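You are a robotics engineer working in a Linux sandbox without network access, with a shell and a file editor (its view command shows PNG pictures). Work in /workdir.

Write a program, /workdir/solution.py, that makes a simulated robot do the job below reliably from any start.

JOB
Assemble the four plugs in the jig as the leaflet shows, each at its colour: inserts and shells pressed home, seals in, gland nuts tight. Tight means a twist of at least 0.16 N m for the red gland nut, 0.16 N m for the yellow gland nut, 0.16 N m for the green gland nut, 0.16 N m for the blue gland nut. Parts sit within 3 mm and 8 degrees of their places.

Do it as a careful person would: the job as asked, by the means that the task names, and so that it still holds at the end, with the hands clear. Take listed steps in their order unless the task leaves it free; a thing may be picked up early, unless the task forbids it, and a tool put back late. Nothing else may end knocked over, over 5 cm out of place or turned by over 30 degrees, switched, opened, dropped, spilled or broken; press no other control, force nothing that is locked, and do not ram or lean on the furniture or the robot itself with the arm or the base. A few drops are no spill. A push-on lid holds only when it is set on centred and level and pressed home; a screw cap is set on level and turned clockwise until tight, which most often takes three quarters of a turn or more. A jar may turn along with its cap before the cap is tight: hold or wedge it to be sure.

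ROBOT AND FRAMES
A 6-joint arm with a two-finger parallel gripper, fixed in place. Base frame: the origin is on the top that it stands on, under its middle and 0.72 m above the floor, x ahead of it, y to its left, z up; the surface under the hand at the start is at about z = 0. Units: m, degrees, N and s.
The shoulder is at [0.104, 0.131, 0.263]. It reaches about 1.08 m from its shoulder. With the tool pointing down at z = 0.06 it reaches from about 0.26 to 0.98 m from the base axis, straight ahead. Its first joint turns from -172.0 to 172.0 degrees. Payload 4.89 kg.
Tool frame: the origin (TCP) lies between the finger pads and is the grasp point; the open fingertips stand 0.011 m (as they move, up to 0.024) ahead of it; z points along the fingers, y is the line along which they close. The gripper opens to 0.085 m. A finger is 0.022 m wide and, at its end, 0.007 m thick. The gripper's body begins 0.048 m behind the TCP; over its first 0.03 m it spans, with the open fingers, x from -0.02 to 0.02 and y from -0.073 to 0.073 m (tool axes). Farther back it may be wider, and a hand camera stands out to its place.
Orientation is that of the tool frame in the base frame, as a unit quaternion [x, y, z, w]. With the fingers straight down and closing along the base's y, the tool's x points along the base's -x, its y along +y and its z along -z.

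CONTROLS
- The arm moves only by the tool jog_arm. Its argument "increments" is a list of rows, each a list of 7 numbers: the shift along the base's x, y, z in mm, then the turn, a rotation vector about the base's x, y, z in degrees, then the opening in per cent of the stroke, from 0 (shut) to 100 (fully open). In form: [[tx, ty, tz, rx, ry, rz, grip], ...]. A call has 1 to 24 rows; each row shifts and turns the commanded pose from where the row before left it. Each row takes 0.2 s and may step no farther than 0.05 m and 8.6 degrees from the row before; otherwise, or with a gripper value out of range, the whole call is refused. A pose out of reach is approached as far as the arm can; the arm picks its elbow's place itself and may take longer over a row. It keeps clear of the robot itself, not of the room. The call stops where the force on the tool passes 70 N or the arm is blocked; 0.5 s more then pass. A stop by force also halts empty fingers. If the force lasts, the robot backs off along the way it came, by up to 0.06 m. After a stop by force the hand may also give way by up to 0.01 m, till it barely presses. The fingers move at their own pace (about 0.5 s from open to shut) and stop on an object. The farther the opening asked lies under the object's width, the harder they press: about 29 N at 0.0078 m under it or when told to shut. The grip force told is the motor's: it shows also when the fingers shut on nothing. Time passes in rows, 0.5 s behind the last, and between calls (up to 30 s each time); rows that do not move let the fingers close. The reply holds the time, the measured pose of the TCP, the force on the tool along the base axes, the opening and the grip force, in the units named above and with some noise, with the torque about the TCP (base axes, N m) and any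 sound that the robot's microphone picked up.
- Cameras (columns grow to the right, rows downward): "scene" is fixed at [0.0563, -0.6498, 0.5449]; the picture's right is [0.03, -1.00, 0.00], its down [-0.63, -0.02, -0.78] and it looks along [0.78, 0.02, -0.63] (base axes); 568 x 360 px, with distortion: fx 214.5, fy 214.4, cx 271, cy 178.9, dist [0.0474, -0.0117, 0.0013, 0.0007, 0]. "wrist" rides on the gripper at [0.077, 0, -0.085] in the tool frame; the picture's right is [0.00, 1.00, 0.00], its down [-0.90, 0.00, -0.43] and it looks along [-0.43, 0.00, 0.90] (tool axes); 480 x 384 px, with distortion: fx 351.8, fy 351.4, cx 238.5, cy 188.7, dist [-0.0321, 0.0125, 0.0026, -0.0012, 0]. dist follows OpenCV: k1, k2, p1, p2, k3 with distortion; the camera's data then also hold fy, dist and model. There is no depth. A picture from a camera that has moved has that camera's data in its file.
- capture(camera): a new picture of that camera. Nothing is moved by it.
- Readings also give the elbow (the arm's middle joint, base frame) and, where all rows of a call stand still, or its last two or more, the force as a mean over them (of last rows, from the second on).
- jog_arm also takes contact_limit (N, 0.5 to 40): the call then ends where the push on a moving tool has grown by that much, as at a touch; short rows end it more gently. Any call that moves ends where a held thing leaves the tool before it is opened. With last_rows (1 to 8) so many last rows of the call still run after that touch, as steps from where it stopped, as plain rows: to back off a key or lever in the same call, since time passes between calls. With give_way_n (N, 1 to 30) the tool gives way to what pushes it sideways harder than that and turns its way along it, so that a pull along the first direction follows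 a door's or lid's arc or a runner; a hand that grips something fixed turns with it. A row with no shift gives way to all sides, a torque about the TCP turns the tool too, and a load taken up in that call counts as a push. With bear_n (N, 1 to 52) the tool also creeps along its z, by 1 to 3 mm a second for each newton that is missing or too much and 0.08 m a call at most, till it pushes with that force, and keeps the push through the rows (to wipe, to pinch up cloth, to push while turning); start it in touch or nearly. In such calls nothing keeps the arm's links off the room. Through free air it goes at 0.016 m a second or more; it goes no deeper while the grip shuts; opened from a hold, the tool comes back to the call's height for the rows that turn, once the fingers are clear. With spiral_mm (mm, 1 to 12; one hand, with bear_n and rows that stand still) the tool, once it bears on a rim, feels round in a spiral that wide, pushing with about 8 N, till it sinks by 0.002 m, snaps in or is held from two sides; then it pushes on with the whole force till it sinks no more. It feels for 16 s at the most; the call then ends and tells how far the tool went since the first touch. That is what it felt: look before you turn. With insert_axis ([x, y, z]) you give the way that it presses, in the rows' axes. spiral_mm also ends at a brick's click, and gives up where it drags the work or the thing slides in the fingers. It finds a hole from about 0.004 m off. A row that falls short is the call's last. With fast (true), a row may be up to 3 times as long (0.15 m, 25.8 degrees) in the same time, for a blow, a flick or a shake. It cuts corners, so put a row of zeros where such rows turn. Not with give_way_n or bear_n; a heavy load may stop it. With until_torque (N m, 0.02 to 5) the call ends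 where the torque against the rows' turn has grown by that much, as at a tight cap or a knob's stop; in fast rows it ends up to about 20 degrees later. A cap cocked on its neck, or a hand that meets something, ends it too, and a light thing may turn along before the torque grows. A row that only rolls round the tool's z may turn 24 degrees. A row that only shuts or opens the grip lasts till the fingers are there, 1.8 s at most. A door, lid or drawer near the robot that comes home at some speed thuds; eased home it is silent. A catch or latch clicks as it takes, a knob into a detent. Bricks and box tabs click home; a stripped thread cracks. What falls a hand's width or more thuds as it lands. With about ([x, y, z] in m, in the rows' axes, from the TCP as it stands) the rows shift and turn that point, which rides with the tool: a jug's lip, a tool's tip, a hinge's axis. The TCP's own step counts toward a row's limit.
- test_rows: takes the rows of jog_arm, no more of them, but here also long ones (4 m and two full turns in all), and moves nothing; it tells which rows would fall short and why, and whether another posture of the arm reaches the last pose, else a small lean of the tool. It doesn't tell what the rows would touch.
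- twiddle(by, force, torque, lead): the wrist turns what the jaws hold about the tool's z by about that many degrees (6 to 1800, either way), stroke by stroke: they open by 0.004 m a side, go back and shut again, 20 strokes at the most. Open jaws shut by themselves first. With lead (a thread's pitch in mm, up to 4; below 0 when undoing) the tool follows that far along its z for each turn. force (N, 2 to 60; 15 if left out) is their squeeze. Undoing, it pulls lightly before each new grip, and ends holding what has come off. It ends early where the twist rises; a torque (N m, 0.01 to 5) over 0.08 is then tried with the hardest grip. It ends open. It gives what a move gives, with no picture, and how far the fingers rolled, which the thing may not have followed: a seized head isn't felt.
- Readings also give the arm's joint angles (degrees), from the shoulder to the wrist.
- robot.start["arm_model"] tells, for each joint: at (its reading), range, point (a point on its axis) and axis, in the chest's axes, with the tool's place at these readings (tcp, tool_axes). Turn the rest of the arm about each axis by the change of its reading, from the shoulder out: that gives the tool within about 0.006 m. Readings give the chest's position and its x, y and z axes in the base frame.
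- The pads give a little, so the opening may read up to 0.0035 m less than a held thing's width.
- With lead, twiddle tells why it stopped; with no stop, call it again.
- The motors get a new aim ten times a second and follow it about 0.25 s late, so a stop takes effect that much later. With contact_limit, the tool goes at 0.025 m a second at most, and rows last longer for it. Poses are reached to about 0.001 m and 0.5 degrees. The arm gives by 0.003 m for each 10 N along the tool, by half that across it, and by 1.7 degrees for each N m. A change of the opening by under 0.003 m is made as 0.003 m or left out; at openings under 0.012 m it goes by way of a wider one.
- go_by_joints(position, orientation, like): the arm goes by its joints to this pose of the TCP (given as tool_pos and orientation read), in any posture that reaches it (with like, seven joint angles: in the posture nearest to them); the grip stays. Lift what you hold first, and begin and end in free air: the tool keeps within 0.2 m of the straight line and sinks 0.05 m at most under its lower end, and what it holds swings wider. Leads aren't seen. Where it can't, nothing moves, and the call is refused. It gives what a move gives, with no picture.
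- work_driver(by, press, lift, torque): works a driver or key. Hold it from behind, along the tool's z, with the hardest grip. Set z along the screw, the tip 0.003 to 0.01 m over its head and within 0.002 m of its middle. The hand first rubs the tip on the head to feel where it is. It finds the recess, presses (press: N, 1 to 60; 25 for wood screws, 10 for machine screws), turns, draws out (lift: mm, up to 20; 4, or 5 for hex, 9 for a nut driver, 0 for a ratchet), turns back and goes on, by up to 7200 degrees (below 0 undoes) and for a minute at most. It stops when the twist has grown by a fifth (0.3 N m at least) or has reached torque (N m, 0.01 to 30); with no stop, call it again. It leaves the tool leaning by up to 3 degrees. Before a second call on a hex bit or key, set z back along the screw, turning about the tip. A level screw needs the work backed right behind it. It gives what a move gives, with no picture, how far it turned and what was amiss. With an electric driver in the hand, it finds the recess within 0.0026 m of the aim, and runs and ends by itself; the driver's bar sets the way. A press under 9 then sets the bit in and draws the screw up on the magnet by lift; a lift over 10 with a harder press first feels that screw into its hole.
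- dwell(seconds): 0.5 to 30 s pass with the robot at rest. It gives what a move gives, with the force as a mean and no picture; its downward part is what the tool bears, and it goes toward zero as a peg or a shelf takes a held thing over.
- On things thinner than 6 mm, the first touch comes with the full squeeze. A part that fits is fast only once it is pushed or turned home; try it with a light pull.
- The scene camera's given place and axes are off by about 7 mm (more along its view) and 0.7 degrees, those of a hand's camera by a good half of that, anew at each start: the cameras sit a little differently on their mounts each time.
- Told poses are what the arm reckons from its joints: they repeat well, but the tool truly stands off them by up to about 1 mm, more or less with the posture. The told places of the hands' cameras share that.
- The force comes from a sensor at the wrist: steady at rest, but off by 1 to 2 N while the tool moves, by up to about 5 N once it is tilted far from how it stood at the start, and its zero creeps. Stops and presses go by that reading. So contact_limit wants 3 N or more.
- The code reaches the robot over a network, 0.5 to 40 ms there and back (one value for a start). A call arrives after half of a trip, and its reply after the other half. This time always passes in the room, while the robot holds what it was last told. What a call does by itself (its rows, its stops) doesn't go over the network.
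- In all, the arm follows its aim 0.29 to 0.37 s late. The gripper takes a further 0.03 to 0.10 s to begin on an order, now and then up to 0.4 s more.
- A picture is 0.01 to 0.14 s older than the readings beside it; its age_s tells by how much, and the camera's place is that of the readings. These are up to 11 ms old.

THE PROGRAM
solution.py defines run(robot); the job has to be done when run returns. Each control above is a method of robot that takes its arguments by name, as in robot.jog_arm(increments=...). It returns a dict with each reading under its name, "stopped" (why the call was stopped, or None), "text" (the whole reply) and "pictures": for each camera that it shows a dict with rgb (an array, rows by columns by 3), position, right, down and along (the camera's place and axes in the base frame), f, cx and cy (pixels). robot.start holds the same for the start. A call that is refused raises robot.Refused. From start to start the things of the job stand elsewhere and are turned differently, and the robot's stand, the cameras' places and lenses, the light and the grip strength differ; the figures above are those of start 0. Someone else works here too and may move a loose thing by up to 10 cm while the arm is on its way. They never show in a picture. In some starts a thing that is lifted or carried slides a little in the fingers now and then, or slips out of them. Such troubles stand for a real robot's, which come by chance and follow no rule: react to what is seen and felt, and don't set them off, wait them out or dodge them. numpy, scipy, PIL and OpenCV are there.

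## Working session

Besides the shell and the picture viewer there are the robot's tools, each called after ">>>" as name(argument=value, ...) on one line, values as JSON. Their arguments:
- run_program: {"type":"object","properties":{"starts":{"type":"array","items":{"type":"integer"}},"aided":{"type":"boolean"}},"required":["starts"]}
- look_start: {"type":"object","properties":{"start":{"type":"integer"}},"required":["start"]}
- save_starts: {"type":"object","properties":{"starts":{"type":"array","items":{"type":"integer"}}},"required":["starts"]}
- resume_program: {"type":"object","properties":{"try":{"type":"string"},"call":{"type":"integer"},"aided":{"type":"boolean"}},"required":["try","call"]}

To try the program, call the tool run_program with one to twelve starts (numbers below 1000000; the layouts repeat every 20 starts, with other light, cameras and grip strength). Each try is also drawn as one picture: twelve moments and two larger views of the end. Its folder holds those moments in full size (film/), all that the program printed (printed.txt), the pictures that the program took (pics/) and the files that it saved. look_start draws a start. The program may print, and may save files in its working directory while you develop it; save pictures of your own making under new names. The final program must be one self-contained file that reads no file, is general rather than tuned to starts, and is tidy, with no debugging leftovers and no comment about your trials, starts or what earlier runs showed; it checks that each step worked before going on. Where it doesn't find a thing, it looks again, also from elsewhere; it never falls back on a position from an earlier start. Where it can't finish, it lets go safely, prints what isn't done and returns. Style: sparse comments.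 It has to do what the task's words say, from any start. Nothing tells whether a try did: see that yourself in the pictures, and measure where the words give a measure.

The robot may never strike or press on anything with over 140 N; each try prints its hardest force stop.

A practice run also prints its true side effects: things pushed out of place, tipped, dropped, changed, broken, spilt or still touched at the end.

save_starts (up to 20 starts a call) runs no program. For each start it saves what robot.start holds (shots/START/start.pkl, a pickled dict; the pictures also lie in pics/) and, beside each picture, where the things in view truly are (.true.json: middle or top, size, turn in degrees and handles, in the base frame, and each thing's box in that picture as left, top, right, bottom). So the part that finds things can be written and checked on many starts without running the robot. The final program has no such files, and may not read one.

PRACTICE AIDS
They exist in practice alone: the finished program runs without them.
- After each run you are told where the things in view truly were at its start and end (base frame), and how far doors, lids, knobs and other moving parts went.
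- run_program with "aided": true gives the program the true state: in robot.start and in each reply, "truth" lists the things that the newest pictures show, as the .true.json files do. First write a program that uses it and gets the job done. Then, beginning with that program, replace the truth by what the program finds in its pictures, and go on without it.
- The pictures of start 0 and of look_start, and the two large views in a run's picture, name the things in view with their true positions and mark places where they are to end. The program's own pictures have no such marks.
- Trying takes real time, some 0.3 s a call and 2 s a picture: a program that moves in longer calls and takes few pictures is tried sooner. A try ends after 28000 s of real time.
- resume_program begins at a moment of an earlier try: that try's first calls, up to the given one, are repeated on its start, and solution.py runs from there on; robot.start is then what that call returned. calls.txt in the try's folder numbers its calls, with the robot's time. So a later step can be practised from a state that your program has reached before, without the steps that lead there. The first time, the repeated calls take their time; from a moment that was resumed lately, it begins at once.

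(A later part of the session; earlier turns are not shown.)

```bash
cd /workdir; cat src/50_bench.py src/60_arm.py
```

```text
# ---------------------------------------------------------------- what stands on the bench

class Bench:
    """A height map laid along the jig; y runs from the jig towards the leaflet and the wall."""
    HALF, COARSE, FINE = np.array([760.0, 560.0]), 5.0, 1.25
    LEVELS = np.r_[np.arange(0, 91, 3), 100, 115, 130, 160, 190, 220, 250, 280]
    UNKNOWN, LEAFLET, WALL = 110.0, 275.0, 415.0

    def __init__(self, jig):
        self.jig = jig
        self.frame = Pose(jig.R, jig.p * [1, 1, 0])
        self.local = level_grid((0, 0), self.HALF, self.COARSE, 0)
        self.cells = self.frame.to_world(self.local)
        self.carved = np.full(self.cells.shape[:2], self.UNKNOWN)
        self.parts, self.block = [], None
        self.fields = {}

    def changed(self):
        self.fields = {}

    def carved_by(self, views, heights):
        """Whatever lies on a ray that ends on bare bench is free air."""
        heights = heights.copy()
        for view in views:
            bare = cv2.erode((view.shade("bench") * view.clear > 0.5).astype(np.float32), np.ones((3, 3)))
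            for z in (0, 12, 25, 40, 60, 80):
                todo = heights > z
                heights[todo] = np.where(view.at(bare, self.cells[todo] + z * UP) > 0.5, z, heights[todo])
        return heights

    def carve(self, views):
        self.carved = self.carved_by(views, self.carved)
        self.changed()

    def find_block(self, views):
        """Places the slotted block: a square that stands free on the bench."""
        solid = (self.carved_by(views, np.full(self.carved.shape, self.UNKNOWN)) > BLOCK_HEIGHT + 1).astype(np.float32)
        other = self.covered(self.boxes()[:1], 0) | (from_plate(self.cells) < 70)
        around = level_grid((0, 0), (120, 120), self.COARSE, 0)
        guesses = []
        for yaw in np.arange(0, 90, 3.0):
            outside = np.abs(around @ rot_z(yaw)).max(-1) - BLOCK_HALF
            inner, ring = (cv2.filter2D(image, -1, (where / where.sum()).astype(np.float32)) for image, where in (
                (np.where(other, 0.6, solid), outside < 0), (np.where(other, 0.6, 1 - solid), (outside > 0) & (outside < 15))))
            score = inner ** 3 * ring * (np.abs(self.local[..., :2]) < (480, 280)).all(-1)
            place = self.cells[np.unravel_index(score.argmax(), score.shape)]
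            guesses.append((score.max(), Pose(self.frame.R @ rot_z(yaw), place + BLOCK_HEIGHT / 2 * UP)))
        score, pose = max(guesses, key=first)
        views = best_views(views, pose.p, 70, 6)
        if score > 0.45 and views:
            self.block = fit_edges(BLOCK, pose, views, [6, 6, 0.2, 0, 0, 5], reach=4)
            self.changed()

    def boxes(self):
        return [(self.jig, JIG_HALF, JIG_HEIGHT)] + ([(self.block, (BLOCK_HALF, BLOCK_HALF), BLOCK_HEIGHT)] if self.block else [])

    def covered(self, boxes, margin):
        return np.any([(np.abs(pose.to_local(self.cells)[..., :2]) < np.add(half, margin)).all(-1) for pose, half, _ in boxes], 0)

    def in_the_open(self, points):
        """Which points lie on the bench, the jig or the block, rather than on the leaflet or the robot."""
        low = ndimage.uniform_filter(((self.carved < 25) | self.covered(self.boxes(), 0)).astype(np.float32), 13)
        return ndimage.map_coordinates(low, (self.to_index(points) * self.FINE / self.COARSE).T, order=0) > 0.3

    def placed_parts(self):
        return [part for part in self.parts if part.pose is not None]

    def strange_things(self):
        """Heights of everything but the jig, the block and the parts."""
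        heights = self.carved.copy()
        heights[self.covered(self.boxes(), 20)] = 0
        for part in self.placed_parts():
            heights[np.linalg.norm((self.cells - part.centre)[..., :2], axis=-1) < part.shape.radius + 20] = 0
        y = self.local[0, :, 1]
        areas = ndimage.label(ndimage.binary_opening(self.carved == 0, np.ones((5, 5))))[0]
        bare = areas == np.bincount(areas[areas > 0], minlength=2)[1:].argmax() + 1
        back = np.where(bare, y, 120).max(1).clip(120)
        wide = ndimage.grey_closing(back, 50) < back + 40
        leaning = np.clip((y - back[:, None]) * 2.2, 0, self.LEAFLET)
        heights = np.where(wide[:, None] & (back[:, None] > 120) & (leaning > 0), leaning, np.maximum(heights, leaning))
        heights[:, y > self.WALL] = 999
        return heights

    def to_index(self, points):
        return (self.frame.to_local(points)[..., :2] + self.HALF) / self.FINE

    def heights(self, without):
        size = (2 * self.HALF / self.FINE).astype(int) + 1
        heights = cv2.resize(self.strange_things().astype(np.float32), tuple(size[::-1]), interpolation=cv2.INTER_NEAREST)
        patches = [(pose.to_world(grid([-half[0], half[0]], [-half[1], half[1]], [0])), top) for pose, half, top in self.boxes()]
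        patches.append((SHOULDER + 135 * rot_z(np.arange(0, 360, 20))[:, :, 0], 270))
        for part in self.placed_parts():
            if part is not without:
                patches += [(points, points[:, 2].max()) for points in part.solids()]
        for points, top in patches:
            corners = self.to_index(points)[:, ::-1]
            low = np.clip(corners.min(0).astype(int), 0, size[::-1] - 1)
            window = heights[low[1]:max(int(corners[:, 1].max()) + 2, 0), low[0]:max(int(corners[:, 0].max()) + 2, 0)]
            if window.size:
                stamp = np.zeros(window.shape, np.float32)
                cv2.fillConvexPoly(stamp, cv2.convexHull(((corners - low) * 16).round().astype(np.int32)), float(top), shift=4)
                np.maximum(window, stamp, out=window)
        return heights

    def clearance(self, points, without=None):
        """Level distance from each point to the nearest thing that reaches up to it."""
        if without not in self.fields:
            heights = self.heights(without)
            self.fields = {**dict(list(self.fields.items())[-1:]), without: np.array([
                (4 * self.FINE * cv2.distanceTransform((heights <= level).astype(np.uint8), cv2.DIST_L2, 5).clip(0, 50)).astype(np.uint8)
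                for level in self.LEVELS])}
        field = self.fields[without]
        i, j = np.moveaxis(np.clip(self.to_index(points).round().astype(int), 0, np.array(field.shape[1:]) - 1), -1, 0)
        level = np.searchsorted(self.LEVELS, points[..., 2] - 1.5, "right") - 1
        return np.where(level < 0, -1.0, np.minimum(field[level, i, j] / 4 - self.FINE / 2, from_plate(points) - 1))

    def work_spot(self, without):
        """A free and handy place in front of the jig."""
        spots = self.frame.to_world(grid(np.arange(-200, 201, 20), np.arange(-240, -90, 20), [0]))
        around = np.concatenate([RADIALS * radius + height * UP for radius, height in ((0, 2), (50, 2), (100, 20), (160, 50))])
        free = np.minimum(self.clearance(spots[:, None] + around, without), 30).mean(1)
        free += np.minimum(self.clearance(spots + 2 * UP, without), 50)
        return spots[np.argmax(free - np.abs(np.linalg.norm((spots - SHOULDER)[:, :2], axis=1) - 520) / 60)]

    def room(self, R, p, points, without=None):
        """For tool poses, the least clearance of these tool points and of the arm; negative out of reach."""
        posture = Posture(R, p)
        hand = self.clearance(points @ np.swapaxes(R, -1, -2) + p[..., None, :], without).min(-1)
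        links = posture.links()
        arm_clear = (self.clearance(links[..., 3:, :] - 58 * UP, without) > 55).all(-1)
        from_wall = self.WALL - self.frame.to_local(links)[..., 1] - 60
        under_shelf = (links[..., 2] + 60 < np.interp(from_wall, [20, 170, 215, 216], [420, 600, 600, 9999])).all(-1)
        return np.where(posture.in_reach & arm_clear & under_shelf, hand, -9.0)


# ---------------------------------------------------------------- moving and looking

class Arm:
    """Keeps track of the commanded pose, which the rows of jog_arm build on."""

    def __init__(self, robot):
        self.robot = robot
        self.reply = robot.start
        self.aim, self.aim_known = self.pose, False
        self.asked_gap = self.gap
        self.heard = []
        self.told_mount = self.mount = self.pose.inverse() @ told_camera(robot.start["pictures"]["wrist"])
        self.bench_tint = None

    @property
    def pose(self):
        return Pose(Rotation.from_quat(self.reply["orientation"]).as_matrix(), 1000 * np.array(self.reply["tool_pos"]))

    @property
    def gap(self):
        return 1000 * self.reply["opening"]

    @property
    def force(self):
        return np.array(self.reply["force"], float)

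    @property
    def twist(self):
        return self.reply["wrist_torque"][2]

    def rows(self, poses):
        grip = float(np.clip(100 * self.asked_gap / FULL_GAP, 0, 100))
        return [[*(b.p - a.p).tolist(), *to_rotvec(b.R @ a.R.T).tolist(), grip] for a, b in zip([self.aim] + poses, poses)]

    def follow(self, poses, **options):
        """Runs through the poses; tells whether the call ran to its end."""
        for begin in range(0, len(poses), 24):
            chunk = poses[begin:begin + 24]
            self.reply = self.robot.jog_arm(increments=self.rows(chunk), **options)
            self.heard += re.findall("snap|pop", "".join(re.findall("heard:.*", self.reply["text"])))
            start, self.aim = self.aim, chunk[-1]
            if self.reply["stopped"] and "contact_limit" in options:
                way = unit(self.aim.p - start.p)
                self.aim = Pose(self.aim.R, start.p + way * (way @ (self.pose.p - start.p)))
                return False
            if self.reply["stopped"] or "bear_n" in options or "fall short" in self.reply["text"]:
                self.aim, self.aim_known = self.pose, False
                return not self.reply["stopped"] and "bear_n" in options
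        return True

    def line(self, goal, step=45.0, **options):
        return self.follow(straight(self.aim, goal, step), **options)

    def lift(self, by, step=45.0, **options):
        return self.line(self.aim.shifted(by * UP), step, **options)

    def set_gap(self, gap):
        self.asked_gap = gap
        self.follow([self.aim] * 2)

    def anchor(self):
        """Makes the commanded pose exactly known again; the hand has to be in free air."""
        if self.aim_known:
            return
        try:
            self.reply = self.robot.go_by_joints(position=(self.aim.p / 1000).tolist(), like=list(self.reply["joint angles"]),
                                                 orientation=Rotation.from_matrix(self.aim.R).as_quat().tolist())
            self.aim_known = True
        except self.robot.Refused:
            self.aim = self.pose

    def can_follow(self, poses):
        spread = [poses[i] for i in np.unique(np.linspace(len(poses) - 1, 0, min(len(poses), 24)).round().astype(int))]
        try:
            return "would fall short" not in self.robot.test_rows(increments=self.rows(spread))
        except self.robot.Refused:
            return True

    def picture(self, mask_fingers=True):
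        picture = self.robot.capture(camera="wrist")["pictures"]["wrist"]
        tool = Pose(told_camera(picture).R @ self.told_mount.R.T, self.pose.p)
        view = View(picture, tool @ self.mount, self.bench_tint)
        view.tool = tool
        fingers = finger_outline(self.gap) if mask_fingers else []
        return view.without([tool.to_world(np.concatenate(piece)) for finger in fingers for piece in zip(finger, finger[1:])])


def stack(poses):
    return np.array([pose.R for pose in poses]), np.array([pose.p for pose in poses])


class Pilot:
    """Finds free ways over the bench and places to look from."""

    def __init__(self, arm, bench):
        self.arm, self.bench = arm, bench
        self.held, self.in_hand = None, None

    def outline(self, gap):
        points = hand_points(gap)
        return np.r_[points, self.in_hand.to_world(self.held.shape.hull[::4])] if self.held else points

    def ways(self, a, b):
        """Ways between two poses: direct, over the top, and round by the front of the bench."""
        frame = self.bench.frame
        routes = [[]]
        for front in (np.inf, 90, -60):
            for height in (100, 130, 170, 210, 250, 295):
                sides = []
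                for end in (a, b):
                    x, y, z = frame.to_local(end.p)
                    sides.append([Pose(end.R, frame.to_world(p)) for p in ((x, y, max(z, min(height, 130))), (x, min(y, front), max(z, height)))])
                routes.append(sides[0] + sides[1][::-1])
        for route in routes:
            stops = [a] + route + [b]
            yield [pose for s, t in zip(stops, stops[1:]) if np.abs(s.p - t.p).max() + np.abs(s.R - t.R).max() > 1e-6 for pose in swing(s, t)]

    def way_to(self, goal, gap):
        points = self.outline(gap)
        start = self.arm.aim
        ends = self.bench.room(*stack([start, goal]), points)
        tight, refusals = [], 0
        for way in self.ways(start, goal):
            if not way:
                return [goal]
            R, p = stack([pose for s, t in zip([start] + way, way) for pose in straight(s, t, 16, 4)])
            travelled = [np.linalg.norm((p - end.p)[:, :2], axis=1) + 2 * np.linalg.norm(to_rotvec(R @ end.R.T), axis=1) for end in (start, goal)]
            room = self.bench.room(R, p - np.minimum(np.min(travelled, 0) / 5, 12)[:, None] * UP, points)
            allowed = np.min([end - 1.5 + 0.1 * t for end, t in zip(ends, travelled)], 0)
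            if (room >= np.minimum(allowed, 15)).all():
                if self.arm.can_follow(way):
                    return way
                refusals += 1
                if refusals == 3:
                    return None
            elif (room >= np.minimum(allowed, 5)).all():
                tight.append(way)
        return next((way for way in tight[:3] if self.arm.can_follow(way)), None)

    def go(self, goal, gap=None):
        """Travels to the goal; tells whether there was a way."""
        arm = self.arm
        way = self.way_to(goal, arm.gap if gap is None else max(gap, arm.gap))
        if way is None:
            return False
        if gap is not None:
            arm.asked_gap = gap
        if not arm.follow(way + [goal]):
            raise Trouble("the arm was stopped on its way: " + str(arm.reply["stopped"]))
        arm.anchor()
        return True

    def look(self, target, distance, slant_wanted=22.0, azimuth=None, unlike=()):
        """A picture of a point from the handiest free place, or None."""
        arm = self.arm
        options = grid(np.arange(0, 360, 15), [8, 22, 32, 42, 52, 62], [1, 1.25, 1.6])
        azimuths, slants, farther = options.T
        sight = arm.mount.R @ unit(np.array([0, -0.1, 1]))
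        R = rot_z(azimuths) @ rot_y(np.degrees(np.arctan2(-sight[0], sight[2])) - slants) @ TOOL_DOWN
        rays = R @ sight
        p = target - rays * (distance * farther)[:, None] - R @ arm.mount.p
        cost = np.abs(slants - slant_wanted) / 10 + 6 * (farther - 1) + effort(arm.aim, R, p) / 2 + 2 * Posture(R, p).strain
        if azimuth is not None:
            cost += np.abs(wrap(azimuths - azimuth)) / 8
        for view in unlike:
            cost += 10 * ramp(np.degrees(np.arccos(np.clip(rays @ unit(target - view.camera.p), -1, 1))), 42, 10)
        cost[self.bench.room(R, p - 10 * UP, self.outline(FULL_GAP)) < 15] = np.inf
        cost[~Posture(R, p).in_reach] = np.inf
        for best in np.argsort(cost)[:6]:
            if np.isfinite(cost[best]) and self.go(Pose(R[best], p[best]), FULL_GAP):
                view = arm.picture()
                self.bench.carve([view])
                return view
        return None


def effort(start, R, p):
    """Roughly the seconds that the arm takes from a pose to others."""
    roll = np.abs(Posture(R, p).roll - Posture(start.R, start.p).roll)
    lean = np.degrees(np.arccos(np.clip(R[..., 2] @ start.axis, -1, 1)))
    return np.maximum(np.hypot(roll, lean) / 42, np.linalg.norm(p - start.p, axis=-1) / 240)
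```

```bash
cd /workdir; cat src/70_stock.py src/75_grasp.py
```

```text
# ---------------------------------------------------------------- keeping track of the parts

class Stock:
    """Finds the loose parts, and finds them again when they are no longer where they were."""
    NEAR_SPOTS = ((-170, -90), (-370, -70), (-370, 190), (-170, 210), (170, 190), (370, 170), (370, -70), (170, -130))
    FAR_SPOTS = ((0, -230), (-280, -220), (-500, 40), (-330, 320), (-270, 60), (0, 110), (270, 40), (330, 320), (520, 100), (330, -220))

    def __init__(self, pilot):
        self.pilot, self.bench = pilot, pilot.bench
        self.parts = [Part(shape, "black" if shape is SEAL else colour) for shape in (INSERT, SHELL, SEAL, NUT) for colour in COLOURS]
        self.bench.parts = self.parts
        self.given_up = set()

    def missing(self):
        return [part for part in self.parts if part.pose is None and part not in self.given_up]

    def put(self, part, pose):
        part.pose = pose
        self.bench.changed()

    def masked(self, views, keep=None):
        hulls = [part.hull() for part in self.bench.placed_parts() if part is not keep]
        return [view.without(hulls, 1) for view in views]

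    def survey(self, spots, views):
        for x, y in spots:
            target = self.bench.frame.to_world([x, y, 0]) - SHOULDER * [1, 1, 0]
            target = target * max(1, 300 / np.linalg.norm(target)) + SHOULDER * [1, 1, 0]
            view = self.pilot.look(target, 380, unlike=views[-1:])
            if view:
                views.append(view)

    def take(self, views=()):
        """Looks over the whole bench and places every loose part anew."""
        views = list(views)
        self.survey(self.NEAR_SPOTS, views)
        self.bench.find_block(views)
        for part in self.parts:
            if part.station is None:
                self.put(part, None)
        for spots in ((), self.FAR_SPOTS):
            if self.missing():
                self.survey(spots, views)
                for colour, spot in self.identify(views)[:8]:
                    if any(part.colour == colour for part in self.missing()) and self.is_free(spot):
                        close = []
                        for slant_wanted in (22, 42, 32):
                            close += filter(None, [self.pilot.look(spot, 220, slant_wanted, unlike=close)])
                        self.identify(close, spot)

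    def is_free(self, point):
        return all(np.linalg.norm(part.centre - point) > 0.5 * part.shape.radius + 6 for part in self.bench.placed_parts())

    def identify(self, views, near=None):
        """Gives poses to the missing parts that the views show; returns the spots that stay unexplained."""
        centre, half = ((0, 30), (600, 380)) if near is None else (self.bench.frame.to_local(near), (48, 48))
        cells = self.bench.frame.to_world(np.array([level_grid(centre, half, 4, z) for z in (9, 21, 35, 47)]))
        spots = []
        for colour, points in sightings(views, {part.colour for part in self.missing()}, cells).items():
            spots += [(colour, point) for point in points[self.bench.in_the_open(points) & (from_plate(points) > 20)][:30]]
        doubtful = []
        for upright_only in (True, False):
            others, options, doubtful = self.masked(views), [], []
            for colour, spot in spots:
                for shape in {part.shape for part in self.missing() if part.colour == colour} if self.is_free(spot) else ():
                    options.append((*recognise(shape, colour, spot, others, upright_only), shape, colour, spot))
            for quality, pose, shape, colour, spot in sorted(options, key=first, reverse=True):
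                wanted = [part for part in self.missing() if (part.shape, part.colour) == (shape, colour)]
                if wanted and quality > (0.72 if upright_only or near is None else LIKELY) and self.is_free(pose.p):
                    self.put(wanted[0], pose)
                elif wanted and not any(other is spot for _, other in doubtful):
                    doubtful.append((colour, spot))
        return doubtful

    def is_gone(self, part, views):
        """Whether the views show something else where the part should be."""
        spots = part.pose.to_world(np.r_[RADIALS[::3], 0.5 * RADIALS[::3]] * 0.8 * part.shape.width / 2 + part.shape.middle)
        shares = [view.at(view.shade(part.colour), spots).mean() for view in views if view.at(view.clear, spots).min() > 0.99]
        return len(shares) >= 2 and max(shares) < 0.25

    def locate(self, part):
        """Takes close looks at a part till its pose is sure; returns the views."""
        views, quality = [], 0
        for slant_wanted in (22, 35, 45, 30):
            views += filter(None, [self.pilot.look(part.centre, 190, slant_wanted, unlike=views)])
            if len(views) < 2:
                continue
            quality, pose = recognise(part.shape, part.colour, part.centre, self.masked(views, part))
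            if quality > SURE - 0.03 * len(views) + 0.03 or self.is_gone(part, views):
                break
        if quality < LIKELY:
            self.put(part, None)
            raise Trouble(f"the {part} is not where it was")
        self.put(part, pose)
        for other in self.bench.placed_parts():
            if other.station is None and other is not part and self.is_gone(other, self.masked(views, other)):
                self.put(other, None)
        return views


# ---------------------------------------------------------------- choosing grasps

# Where the pads take a part: (height on its axis, width there, offset across the pad, depth behind the fingertip, cost).
HOLDS = {
    INSERT: [(7.5, 31, 0, 4.2, 0), (8, 31, 7, 3, 0.6), (8, 31, -7, 3, 0.6), (-0.6, 37, 0, 6, 0.8), (-0.6, 37, 5, 4.5, 1.1), (-0.6, 37, -5, 4.5, 1.1)],
    SHELL: [(-7, 37.4, 0, 6, 0), (-2, 37.4, 0, 6, 0.2)],
    SEAL: [(4.5, 13, 0, 3, 0), (0, 13, 0, 4, 0.1), (1, 13, 6, 3.5, 0.4), (1, 13, -6, 3.5, 0.4), (0, 13, 8, 2.5, 1), (0, 13, -8, 2.5, 1)],
    NUT: [(0, 27.8, 0, 6, 0), (2, 27.8, 0, 4, 0.2), (0, 27.8, 6, 5, 0.5), (0, 27.8, -6, 5, 0.5)]}
RESTING_TILTS = {INSERT: (49, 106, 142), SHELL: (0, 90), SEAL: (0, 90), NUT: (0, 90)}
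HOME_HEIGHT = {INSERT: 3.0, SHELL: 26.5, SEAL: 49.5, NUT: 50.7}
NUT_START = 57.0
FINGER_PLAY = 6.0
REGRASP_COST = 6.0


class Grasps:
    """Tool poses in a part's frame, closing across its axis."""

    def __init__(self, shape, pose):
        up = pose.R[2]
        phase = bearing(up) if slant(up) > 20 else 0.0
        spin, lean, index = grid(phase + np.arange(0, 360, 15), np.arange(-170, 181, 10), range(len(HOLDS[shape]))).T
        height, width, across, depth, cost = np.array(HOLDS[shape], float)[index.astype(int)].T
        R = rot_z(spin) @ rot_y(lean) @ TOOL_DOWN
        contact = np.c_[across, 0 * across, fingertip(width) - depth]
        p = height[:, None] * UP - (R @ contact[..., None])[..., 0]
        keep = np.ones(len(R), bool)
        if shape is INSERT:
            corners = (grid([-11, 11], [0], [0, -30]) + fingertip(31) * UP) @ R.transpose(0, 2, 1) + p[:, None]
            keep = (width > 31) | (corners[..., 2].min(1) > 2.4)
        self.R, self.p, self.width, self.contact = R[keep], p[keep], width[keep], contact[keep]
        self.plain = ((lean == 0) & (index == 0))[keep]
        self.cost = cost[keep] + 0.3 * ~self.plain


class Planner:
    """Plans how a part gets to its station, by way of rests on the bench where one grasp will not do."""

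    def __init__(self, bench, part, station):
        self.bench, self.part = bench, part
        shape = part.shape
        self.grasps = grasps = Grasps(shape, part.pose)
        if shape is INSERT:
            homes = [(spin, rise) for spin in (0, 180) for rise in (1, 5, 9)]
        else:
            homes = [(spin, NUT_START - HOME_HEIGHT[NUT] if shape is NUT else 0) for spin in range(0, 360, 15)]
        self.places = [station @ Pose(rot_z(spin), (HOME_HEIGHT[shape] + rise) * UP) for spin, rise in homes]
        self.values = np.array([0.1 * rise * (shape is INSERT) for _, rise in homes])
        self.homes = len(homes)
        self.pick_costs = self.costs([part.pose], grasps.R, grasps.p, grasps.width)[0] + grasps.cost
        usable = grasps.plain | (shape is INSERT)
        self.put_costs = np.full((self.homes, len(usable)), np.inf)
        self.put_costs[:, usable] = self.costs(self.places, grasps.R[usable], grasps.p[usable], grasps.width[usable])
        if self.totals().min() > REGRASP_COST:
            self.add_rests()

    def costs(self, places, R, p, widths):
        """How awkward each grasp is at each place; infinite where the hand does not fit."""
        place_R, place_p = stack(places)
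        tool_R, tool_p = place_R[:, None] @ R, p @ place_R.transpose(0, 2, 1) + place_p[:, None]
        tilt, incline = slant(-tool_R[..., 2]), np.abs(90 - slant(tool_R[..., 1]))
        costs = np.full(tilt.shape, np.inf)
        for width in np.unique(widths):
            chosen = np.argwhere((tilt < 72) & (incline < 26) & (widths == width))
            for i, j in (batch.T for batch in np.array_split(chosen, len(chosen) // 1500 + 1) if len(batch)):
                room = self.bench.room(tool_R[i, j], tool_p[i, j], hand_points(width + FINGER_PLAY), self.part)
                posture = Posture(tool_R[i, j], tool_p[i, j])
                cost = 2.5 * ramp(room, 7, 1) + (tilt[i, j] / 38) ** 2 + incline[i, j] / 10 + 2 * posture.strain + ramp(np.abs(posture.roll), 155, 170)
                costs[i, j] = np.where(room > 1, cost, np.inf)
        return costs

    def totals(self):
        return self.pick_costs + (self.put_costs + self.values[:, None]).min(0)

    def add_rests(self):
        if len(self.places) > self.homes:
            return
        shape, grasps, spot = self.part.shape, self.grasps, self.bench.work_spot(self.part)
        rests = []
        for tilt in RESTING_TILTS[shape]:
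            rolls = {0: [0], 49: [90, 270], 142: [90, 270]}.get(tilt, range(0, 360, 30))
            for heading, roll in itertools.product(range(0, 360, 30), rolls):
                R = rot_z(heading) @ rot_y(tilt) @ rot_z(roll)
                rests.append(Pose(R, spot - (shape.hull @ R.T)[:, 2].min() * UP))
        costs = self.costs(rests, grasps.R, grasps.p, grasps.width)
        onward = finish = (self.put_costs + self.values[:, None]).min(0)
        for _ in range(3):
            values = REGRASP_COST + (costs + grasps.cost + onward).min(1)
            onward = np.minimum(finish, (costs + values[:, None]).min(0))
        self.places += rests
        self.values, self.put_costs = np.r_[self.values, values], np.r_[self.put_costs, costs]

    def picks(self, hand):
        """Grasps in the order of merit, each unlike those before it: (tool pose, width, contact point)."""
        grasps = self.grasps
        R, p = self.part.pose.R @ grasps.R, self.part.pose.to_world(grasps.p)
        fresh = np.ones(len(R), bool)
        for attempt in range(14):
            if attempt == 6 or not np.isfinite(self.totals()[fresh]).any():
                self.add_rests()
            totals = np.where(fresh, self.totals() + effort(hand, R, p) / 12, np.inf)
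            best = totals.argmin()
            if np.isfinite(totals[best]):
                fresh &= (R * R[best]).sum((1, 2)) < 1 + 2 * np.cos(np.radians(24))
                yield Pose(R[best], p[best]), grasps.width[best], grasps.contact[best]

    def puts(self, in_hand, width):
        """Places for the part as it now sits in the hand, best first: (pose, whether it is the station)."""
        grasp = in_hand.inverse()
        tried = set()
        for _ in range(2):
            costs = self.costs(self.places, grasp.R[None], grasp.p[None], np.array([width]))[:, 0] + self.values
            if self.part.shape is not INSERT and slant(-grasp.axis) > 6:
                costs[:self.homes] = np.inf
            if self.part.shape is NUT:
                costs[:self.homes] += [Posture(tool.R, tool.p).roll / 100 + 2 for tool in (home @ grasp for home in self.places[:self.homes])]
            for best in [i for i in np.argsort(costs) if i not in tried and np.isfinite(costs[i])][:6]:
                tried.add(best)
                yield self.places[best], best < self.homes
            self.add_rests()
```

```bash
cd /workdir; cat src/80_handling.py; echo ------; cat src/80_job.py; echo ------; cat src/90_job.py; echo -----; cat solution.py; cat build.sh lg.sh; cat dev.py
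```

```text
# ---------------------------------------------------------------- handling one part

STIFFNESS = 2.7
SAFE_HEIGHT = 55.0
FULL_SQUEEZE = 9.0


class Handler:
    """Picks a part up, carries it, and sets it down or fits it."""

    def __init__(self, stock):
        self.stock, self.pilot = stock, stock.pilot
        self.arm, self.bench = stock.pilot.arm, stock.bench
        self.width, self.contact = 0.0, np.zeros(3)

    def way_out(self, tool, part, gap, height):
        """The pose above a grasp from which the hand comes in and to which it takes the part; None if there is no room."""
        lowest = tool.to_world(hand_points(gap))[:, 2].min()
        points = np.r_[hand_points(gap), tool.to_local(part.hull()[::4] + 3 * UP)]
        upward = unit(UP - tool.R[:, 1] * tool.R[2, 1])
        for way in (upward, unit(upward - tool.axis), -tool.axis):
            above = tool.shifted(way * max(height - lowest, 25) / way[2])
            R, p = stack(straight(tool, above, 6))
            if self.bench.room(R, p, hand_points(gap), part).min() > 1 and from_plate(points @ tool.R.T + p[:, None]).min() > 2:
                return above
        return None

    def opening_for(self, tool, part, width):
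        room = self.bench.room(tool.R, tool.p, hand_points(width + FINGER_PLAY), part)
        return width + FINGER_PLAY + 2 * np.clip(room - 3, 0, 3)

    def pick(self, part, planner, views):
        arm, pilot = self.arm, self.pilot
        for tool, self.width, self.contact in planner.picks(arm.aim):
            gap = self.opening_for(tool, part, self.width)
            above = self.way_out(tool, part, gap, max(SAFE_HEIGHT, part.hull()[:, 2].max() + 10))
            if above and pilot.go(above, gap) and arm.can_follow(straight(above, tool, 10)):
                break
        else:
            raise Trouble(f"found no way to take the {part}")
        view, = self.stock.masked([arm.picture()], part)
        if likeness(part.shape, part.colour, part.pose, [view]) < 0.55:
            self.stock.put(part, part.pose)
            raise Trouble(f"the {part} has moved")
        if not arm.line(tool, 10, contact_limit=6):
            arm.line(above, 15)
            raise Trouble(f"the fingers met something on the way to the {part}")
        arm.set_gap(self.width - FULL_SQUEEZE)
        if not self.is_holding():
            arm.set_gap(gap)
            arm.line(above, 15)
            raise Trouble(f"the fingers did not close on the {part}")
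        in_hand = tool.inverse() @ part.pose
        square = from_rotvec(np.degrees(np.cross(in_hand.axis, unit(in_hand.axis * [1, 0, 1]))))
        pilot.held, pilot.in_hand = part, Pose(square @ in_hand.R, (self.contact + square @ (in_hand.p - self.contact)) * [1, 0, 1])
        self.stock.put(part, None)
        if not arm.line(above, 12):
            raise Trouble(f"could not lift the {part}")

    def is_holding(self):
        return self.width - 3 < self.arm.gap < self.width + 2

    def check_hold(self):
        """Looks at the part in the fingers; tells how far it has slid."""
        part, before = self.pilot.held, self.pilot.in_hand
        if not self.is_holding():
            raise Trouble(f"the {part} slipped out")
        view = self.arm.picture(mask_fingers=False)
        tool, shape = view.tool, part.shape

        def fitted(pose, freedom):
            pose = fit_edges(shape, pose, [view], freedom, tool.R, 1.0)
            if shape is INSERT:
                pose = fit_edges(shape, pose, [view], [0, 0, 0, 0, 0, 4], pose.R, 1.0, shape.solids[1:])
            return likeness(shape, part.colour, pose, [view]), pose

        results = [fitted(tool @ before, [0.3, 0.15, 0.5, 0, 0.5, 0])]
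        if results[0][0] < SURE or np.linalg.norm(tool.to_local(results[0][1].p) - before.p) > 0.8:
            shifts = grid(np.arange(-6, 7), [0], np.arange(-8, 15)) @ tool.R.T
            for swing_by in (0, -8, 8, -16, 16, -26, 26):
                R = rot_y(swing_by)
                pose = tool @ Pose(R @ before.R, self.contact + R @ (before.p - self.contact))
                quality, pose = fitted(slide(shape, part.colour, pose, [view], shifts), [2, 0.15, 3, 0, 5, 0])
                results.append((quality - 0.02, pose))
        quality, pose = max(results, key=first)
        self.debug = (view, pose, [round(r[0], 2) for r in results])
        if quality < 0.55:
            raise Trouble(f"cannot tell how the {part} sits in the fingers")
        self.pilot.in_hand = tool.inverse() @ pose
        return np.abs(self.pilot.in_hand.to_world(shape.hull) - before.to_world(shape.hull)).max()

    def carry(self, planner):
        """Brings the part over its next place; returns the tool's pose there and whether that is the station."""
        arm, pilot, part = self.arm, self.pilot, self.pilot.held
        self.check_hold()
        for _ in range(4):
            for place, is_home in planner.puts(pilot.in_hand, self.width):
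                tool = place @ pilot.in_hand.inverse()
                drop = place.to_world(part.shape.hull)[:, 2].min()
                above = tool.shifted((APPROACH[part.shape] + 12 if is_home else SAFE_HEIGHT - drop) * UP)
                if pilot.go(above) and arm.can_follow(straight(above, tool, 10)):
                    break
            else:
                raise Trouble(f"found no place for the {part}")
            if self.check_hold() < 2:
                return place, is_home
        raise Trouble(f"the {part} keeps sliding in the fingers")

    def tool_for(self, place):
        """The tool's pose that puts the held part there; nearly upright counts as upright."""
        tool = place @ self.pilot.in_hand.inverse()
        if slant(-tool.axis) < 1.5:
            R = rot_z(bearing(tool.R[:, 1]) - 90) @ TOOL_DOWN
            tool = Pose(R, place.p - R @ self.pilot.in_hand.p)
        return tool

    def let_go(self, lift):
        arm, pilot, part = self.arm, self.pilot, self.pilot.held
        pose = arm.pose @ pilot.in_hand
        arm.set_gap(self.opening_for(arm.aim, part, self.width))
        pilot.held = None
        self.stock.put(part, pose)
        arm.line(arm.aim.shifted(lift * unit(UP - arm.aim.R[:, 1] * arm.aim.R[2, 1])), 15)

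    def set_down(self, place):
        arm = self.arm
        tool = self.tool_for(place)
        if not arm.line(tool.shifted(8 * UP), 15):
            raise Trouble(f"could not lower the {self.pilot.held}")
        arm.line(tool.shifted(-3 * UP), 2, contact_limit=3)
        self.let_go(SAFE_HEIGHT)

    def push(self, most, rest):
        """Presses straight down, step by step, till a snap is heard or the force is reached; then eases off."""
        arm = self.arm
        start, heard = arm.aim, len(arm.heard)
        for _ in range(14):
            load = arm.force - rest
            if "snap" in arm.heard[heard:] or load[2] > most:
                break
            step = np.clip((most + 2 - load[2]) / STIFFNESS, 0.5, 2.5)
            if not arm.follow([arm.aim.shifted(np.r_[np.clip(load[:2] / 5, -0.7, 0.7), -step])] * 2):
                raise Trouble("the push was stopped")
        load = arm.force - rest
        arm.follow([Pose(start.R, np.r_[start.p[:2], arm.aim.p[2] + max(load[2] - 1, 0) / STIFFNESS])] * 2)
        return "snap" in arm.heard[heard:]

    def fit(self, place):
        """Lowers the held part onto its plug and lets go; tells whether it snapped home."""
        arm, part = self.arm, self.pilot.held
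        shape, tool = part.shape, self.tool_for(place)
        entry = APPROACH[shape] - (place.p[2] - self.bench.jig.p[2] - HOME_HEIGHT[shape]) * (shape is INSERT)
        if not arm.follow(straight(arm.aim, tool.shifted((entry + 3) * UP), 15) + [tool.shifted((entry + 3) * UP)]):
            raise Trouble(f"could not lower the {part}")
        rest, heard = arm.force, len(arm.heard)
        for offset in np.r_[[np.zeros(3)], 1.0 * RADIALS[::4], 2.0 * RADIALS[1::3]]:
            arm.line(tool.shifted(offset + (arm.aim.p[2] - tool.p[2]) * UP))
            arm.line(tool.shifted(offset - OVERRUN[shape] * UP), 3, contact_limit=4)
            short = arm.pose.p[2] - tool.p[2]
            if not self.is_holding():
                raise Trouble(f"the {part} slipped out")
            if short < SLACK[shape]:
                break
            arm.lift(3)
        else:
            arm.line(tool.shifted((entry + 12) * UP), 15)
            raise Trouble(f"the {part} does not go in")
        if shape in (INSERT, SHELL) and slant(-tool.axis) < 25 and self.width != 37:
            self.push(26, rest)
        return "snap" in arm.heard[heard:]

    def press(self, part):
        """Presses on a part with the shut fingertips; tells whether it snapped, and how high its top then stands."""
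        arm = self.arm
        top = part.centre + part.shape.half_height * UP
        spins = bearing(self.bench.jig.R[:, 0]) + np.arange(0, 360, 180 if part.shape is INSERT else 30)
        R = rot_z(spins) @ TOOL_DOWN
        touch = top + fingertip(0) * UP
        if not any(self.pilot.go(Pose(R[i], touch + 18 * UP), 0.0) for i in np.argsort(effort(arm.aim, R, touch))):
            raise Trouble(f"found no way to press the {part}")
        arm.set_gap(0.0)
        rest, above = arm.force, arm.aim
        if arm.line(above.shifted(-24 * UP), 3, contact_limit=4):
            arm.line(above)
            raise Trouble(f"the {part} is not on its plug")
        snapped = self.push(32, rest)
        height = arm.pose.p[2] - fingertip(0) + (arm.force - rest)[2] / 40
        arm.line(above)
        return snapped, height

    def grip_nut(self, force):
        arm = self.arm
        arm.set_gap(28 - FULL_SQUEEZE * min(1.0, force / self.full_grip) * 0.87)

    def turn_nut(self, axis, degrees, step, **options):
        """Turns the hand clockwise about the nut's axis, following the thread down."""
        start = self.arm.aim
        angles = np.linspace(0, degrees, int(np.ceil(degrees / step)) + 1)[1:]
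        return self.arm.follow([Pose(R @ start.R, axis + R @ (start.p - axis) - PITCH * angle / 360 * UP)
                                for R, angle in zip(rot_z(-angles), angles)], **options)


APPROACH = {INSERT: 19.0, SHELL: 22.0, SEAL: 7.5, NUT: 12.0}
OVERRUN = {INSERT: 2.0, SHELL: 1.0, SEAL: 0.0, NUT: 1.0}
SLACK = {INSERT: 5.0, SHELL: 4.0, SEAL: 2.5, NUT: 3.0}
PITCH = 2.0
------


# ---------------------------------------------------------------- the job

class Job:
    def __init__(self, robot):
        self.robot = robot
        self.arm = Arm(robot)
        self.views = []

    def find_jig(self):
        arm = self.arm
        scene = self.robot.start["pictures"]["scene"]
        guesses = spot_jig(View(scene, told_camera(scene)), (250, -100), 850, 6)
        jig = guesses[0][1]
        self.bench = Bench(jig)
        self.pilot = Pilot(arm, self.bench)
        here = jig.to_local(arm.aim.p)
        if here[1] > 40:
            arm.line(Pose(arm.aim.R, jig.to_world([0.6 * here[0], 40, here[2]])))
        view = self.pilot.look(jig.p, 330, azimuth=bearing(jig.R[:, 1]))
        jig = spot_jig(view, jig.p, 300, 3)[0][1]
        self.bench.jig = jig
        arm.bench_tint = view.bench_tint
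        self.views = [view]
        roll = Posture(arm.aim.R, arm.aim.p).roll
        heading = bearing(-arm.aim.R[:, 0]) + roll
        for roll, slant_wanted in np.array([(-135, 22), (-80, 42), (-45, 22), (45, 22), (90, 42), (135, 22)])[::-1 if roll > 0 else 1]:
            self.views.append(self.pilot.look(jig.p, 270, slant_wanted, heading - roll))
        self.views = [view for view in self.views if view]
        jig, arm.mount = calibrate(self.views, jig, arm.mount)
        self.bench = self.pilot.bench = Bench(jig)
        for view in self.views:
            self.bench.carve(view)
        self.stations = {colour: jig @ Pose(np.eye(3), [STATIONS[i], 0, 0]) for colour, i in station_colours(self.views, jig).items()}

    def survey(self):
        frame = self.bench.frame
        for x, y in ((-170, -90), (-370, -70), (-370, 190), (-170, 210), (170, 190), (370, 170), (370, -70), (170, -130)):
            target = frame.to_world([x, y, 0]) - SHOULDER * [1, 1, 0]
            target = target * max(1, 300 / np.linalg.norm(target)) + SHOULDER * [1, 1, 0]
            view = self.pilot.look(target, 380, unlike=self.views[-1:])
            if view:
                self.views.append(view)
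------


# ---------------------------------------------------------------- the job

class Job:
    def __init__(self, robot):
        self.robot = robot
        self.arm = Arm(robot)
        self.plugs = {colour: [] for colour in COLOURS}

    def find_jig(self):
        arm = self.arm
        scene = self.robot.start["pictures"]["scene"]
        guesses = spot_jig(View(scene, told_camera(scene)), (250, -100), 850, 6)
        jig = guesses[0][1]
        self.bench = Bench(jig)
        self.pilot = Pilot(arm, self.bench)
        here = jig.to_local(arm.aim.p)
        if here[1] > 40:
            arm.line(Pose(arm.aim.R, jig.to_world([0.6 * here[0], 40, here[2]])))
        view = self.pilot.look(jig.p, 330, azimuth=bearing(jig.R[:, 1]))
        jig = spot_jig(view, jig.p, 300, 3)[0][1]
        self.bench.jig = jig
        arm.bench_tint = view.bench_tint
        views = [view]
        roll = Posture(arm.aim.R, arm.aim.p).roll
        heading = bearing(-arm.aim.R[:, 0]) + roll
        for roll, slant_wanted in np.array([(-135, 22), (-80, 42), (-45, 22), (45, 22), (90, 42), (135, 22)])[::-1 if roll > 0 else 1]:
            views.append(self.pilot.look(jig.p, 270, slant_wanted, heading - roll))
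        views = [view for view in views if view]
        jig, arm.mount = calibrate(views, jig, arm.mount)
        self.bench = self.pilot.bench = Bench(jig)
        self.bench.carve(views)
        self.stations = {colour: jig @ Pose(np.eye(3), [STATIONS[i], 0, 0]) for colour, i in station_colours(views, jig).items()}
        self.stock = Stock(self.pilot)
        self.handler = Handler(self.stock)
        return views

    def move_on(self, part, colour):
        """Takes a part one stage nearer to its plug; tells whether it is now on it."""
        handler = self.handler
        views = self.stock.locate(part)
        planner = Planner(self.bench, part, self.stations[colour])
        handler.pick(part, planner, views)
        place, is_home = handler.carry(planner)
        if not is_home:
            handler.set_down(place)
            return False
        snapped = handler.fit(place)
        handler.let_go(APPROACH[part.shape] + 15)
        part.station = colour
        self.stock.put(part, Pose(place.R, self.stations[colour].p + HOME_HEIGHT[part.shape] * UP))
        if part.shape in (INSERT, SHELL) and not snapped:
            handler.press(part)
        return True
-----
import sys; sys.path.insert(0,'/workdir')
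import lib
from lib import *
from dev import *
def run(robot):
    t0=time.time(); spy=Spy(robot); job=Job(spy); watch(lib,job,spy)
    try:
        views=job.find_jig(); job.stock.take(views)
        for shape in (INSERT,SHELL,SEAL,NUT):
            for part,colour in zip([p for p in job.stock.parts if p.shape is shape],COLOURS):
                for _ in range(5):
                    if job.move_on(part,colour): break
    except Exception: say(traceback.format_exc())
    say('real',time.time()-t0)
#!/bin/bash
# concatenates the sources; with no argument into lib.py (for offline work), with "final" into solution.py
cd /workdir
cat src/*.py > lib.py
if [ "$1" = final ]; then cp lib.py solution.py; fi
#!/bin/bash
# compact step log of a try
grep -v "^[0-9]" /workdir/runs/$1/log.txt | grep -v "^>> \(check_hold\|carry\|pick\|let_go\|locate\|push\)\|^<< \(check_hold\|carry\|move_on\|push\)\|^  \+[~^]\|^    \|dev.py\|^!! move_on" | sed 's/\(\[[01]\.[0-9]*\), [0-9., ]*\]/\1..]/' | cut -c1-${2:-150}
"""Development wrapper: logs what the program does."""
import sys,pickle,time,traceback
import numpy as np
np.set_printoptions(precision=1,suppress=True,linewidth=170)
LOG=None
def say(*a):
    global LOG
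    if LOG is None: LOG=open('log.txt','w')
    print(*a,file=LOG,flush=True)
class Spy:
    def __init__(s,robot):
        s.r=robot; s.start=robot.start; s.Refused=robot.Refused; s.last=robot.start; s.n=0; s.f=open('shots.pkl','wb'); s.tag=''; s.t0=time.time(); s.truth=robot.start.get('truth')
    def __getattr__(s,name):
        def call(**k):
            s.n+=1
            try: r=getattr(s.r,name)(**k)
            except s.Refused as e: say(s.n,name,'REFUSED',e); raise
            if name=='capture':
                s.truth=r.get('truth',s.truth)
                pickle.dump(dict(n=s.n,tag=s.tag,pictures=r['pictures'],truth=r.get('truth'),**{q:s.last[q] for q in('tool_pos','orientation','opening')}),s.f); s.f.flush()
                say(s.n,'capture',s.tag)
            elif name=='test_rows':
                if 'would fall short' in r: say(s.n,'test_rows short:',str(r['would fall short'])[:200])
            else:
                s.last=r
                std=('time','tool_pos','orientation','force','wrist_torque','opening','grasp_force','joint angles','elbow','joints allow','chest','mean force')
                ex=' / '.join(l for l in r['text'].split('\n') if not l.startswith(std))
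                say(s.n,f"t={r['time']:.0f}",name[:3],len(k.get('increments',[])),{a:b for a,b in k.items() if a not in('increments','like','position','orientation')} or '',np.array(r['tool_pos'])*1000,'F',r['force'],'T',r['wrist_torque'],'gap',round(r['opening']*1000,1),r['grasp_force'],'j6',r['joint angles'][-1],ex[:250])
            return r
        return call
def load(path):
    out=[]
    with open(path,'rb') as f:
        while True:
            try: out.append(pickle.load(f))
            except EOFError: return out
def short(x):
    import lib
    if isinstance(x,lib.Pose):
        return f"<{x.p[0]:.1f} {x.p[1]:.1f} {x.p[2]:.1f} tilt {lib.slant(x.axis):.1f} x@{lib.bearing(x.R[:,0]):.0f}>"
    if isinstance(x,(float,np.floating)): return f"{x:.2f}"
    if isinstance(x,(lib.Part,str,bool,np.bool_,int)) or x is None: return str(x)
    if isinstance(x,lib.Shape): return x.name
    if isinstance(x,tuple): return '('+', '.join(short(y) for y in x)+')'
    return '.'
def watch(lib,job,spy):
    """Logs entry and exit of the main steps."""
    import cv2,os
    def wrap(owner,name,after=None):
        f=getattr(owner,name,None)
        if f is None: return
        def g(*a,**k):
            spy.tag=name; say('>>',name,*[short(x) for x in a[1:]],'call',spy.n)
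            try: r=f(*a,**k)
            except lib.Trouble as e: say('!!',name,e); raise
            finally:
                if after:
                    try: after(*a)
                    except Exception as e: say('   (watch failed)',repr(e))
            if r is not None and short(r)!='.': say('<<',name,short(r))
            return r
        setattr(owner,name,g)
    def truth_of(part,pose):
        key={'gland nut':'nut'}.get(part.shape.name,part.shape.name)
        ts=[t for t in spy.truth or [] if t['name'].endswith(key) and (key=='seal' or t['name'].startswith(part.colour))]
        if not ts or pose is None: return ''
        t=min(ts,key=lambda t:np.linalg.norm(np.array(t['centre'])*1000-pose.p))
        return f"err {pose.p-np.array(t['centre'])*1000} true tilt {t['tilt']} yaw {t['yaw']}"
    def located(s,part): say('== located',part,short(part.pose),truth_of(part,part.pose))
    def held(s):
        v,pose,q=s.debug; part=s.pilot.held; h=s.pilot.in_hand
        say('== in hand',h.p,f'lean {np.degrees(np.arctan2(h.axis[0],-h.axis[2])):.1f}',[float(x) for x in q],truth_of(part,pose))
        im=np.ascontiguousarray(np.clip(v.rgb[:,:,::-1]*1.2,0,255).astype(np.uint8))
        for p in v.project(pose.to_world(part.shape.edges(pose.to_local(v.camera.p))[0])): cv2.circle(im,(int(p[0]*16),int(p[1]*16)),10,(255,255,255),-1,cv2.LINE_AA,4)
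        cv2.imwrite(f'hold_{spy.n:04d}.jpg',im)
    def taken(s,*a):
        for p in s.parts:
            if p.pose is None or lib.slant(p.pose.axis)>10: say('== stock',p,short(p.pose))
    wrap(lib.Stock,'locate',located); wrap(lib.Stock,'take',taken); wrap(lib.Handler,'check_hold',held)
    for n in('pick','carry','set_down','fit','press','let_go','push','tighten','run_down','wring'): wrap(lib.Handler,n)
    for n in('move_on','recover','inspect','fasten'): wrap(lib.Job,n)
```

```bash
cd /workdir; ls runs; df -h . | tail -1
```

```text
002_start1
003_start2
004_start2
005_start2
006_start2
007_start2
008_start2
009_start2
010_start2
011_start2
012_start2
013_start0
013_start1
014_start11
014_start12
014_start13
014_start14
014_start15
014_start18
014_start19
014_start2
014_start4
014_start5
014_start8
014_start9
015_start10
015_start16
015_start17
015_start18
015_start2
015_start3
015_start4
015_start6
015_start7
016_start0
016_start11
016_start2
016_start9
/dev/vda        252G  2.3G   79G   3% /
```

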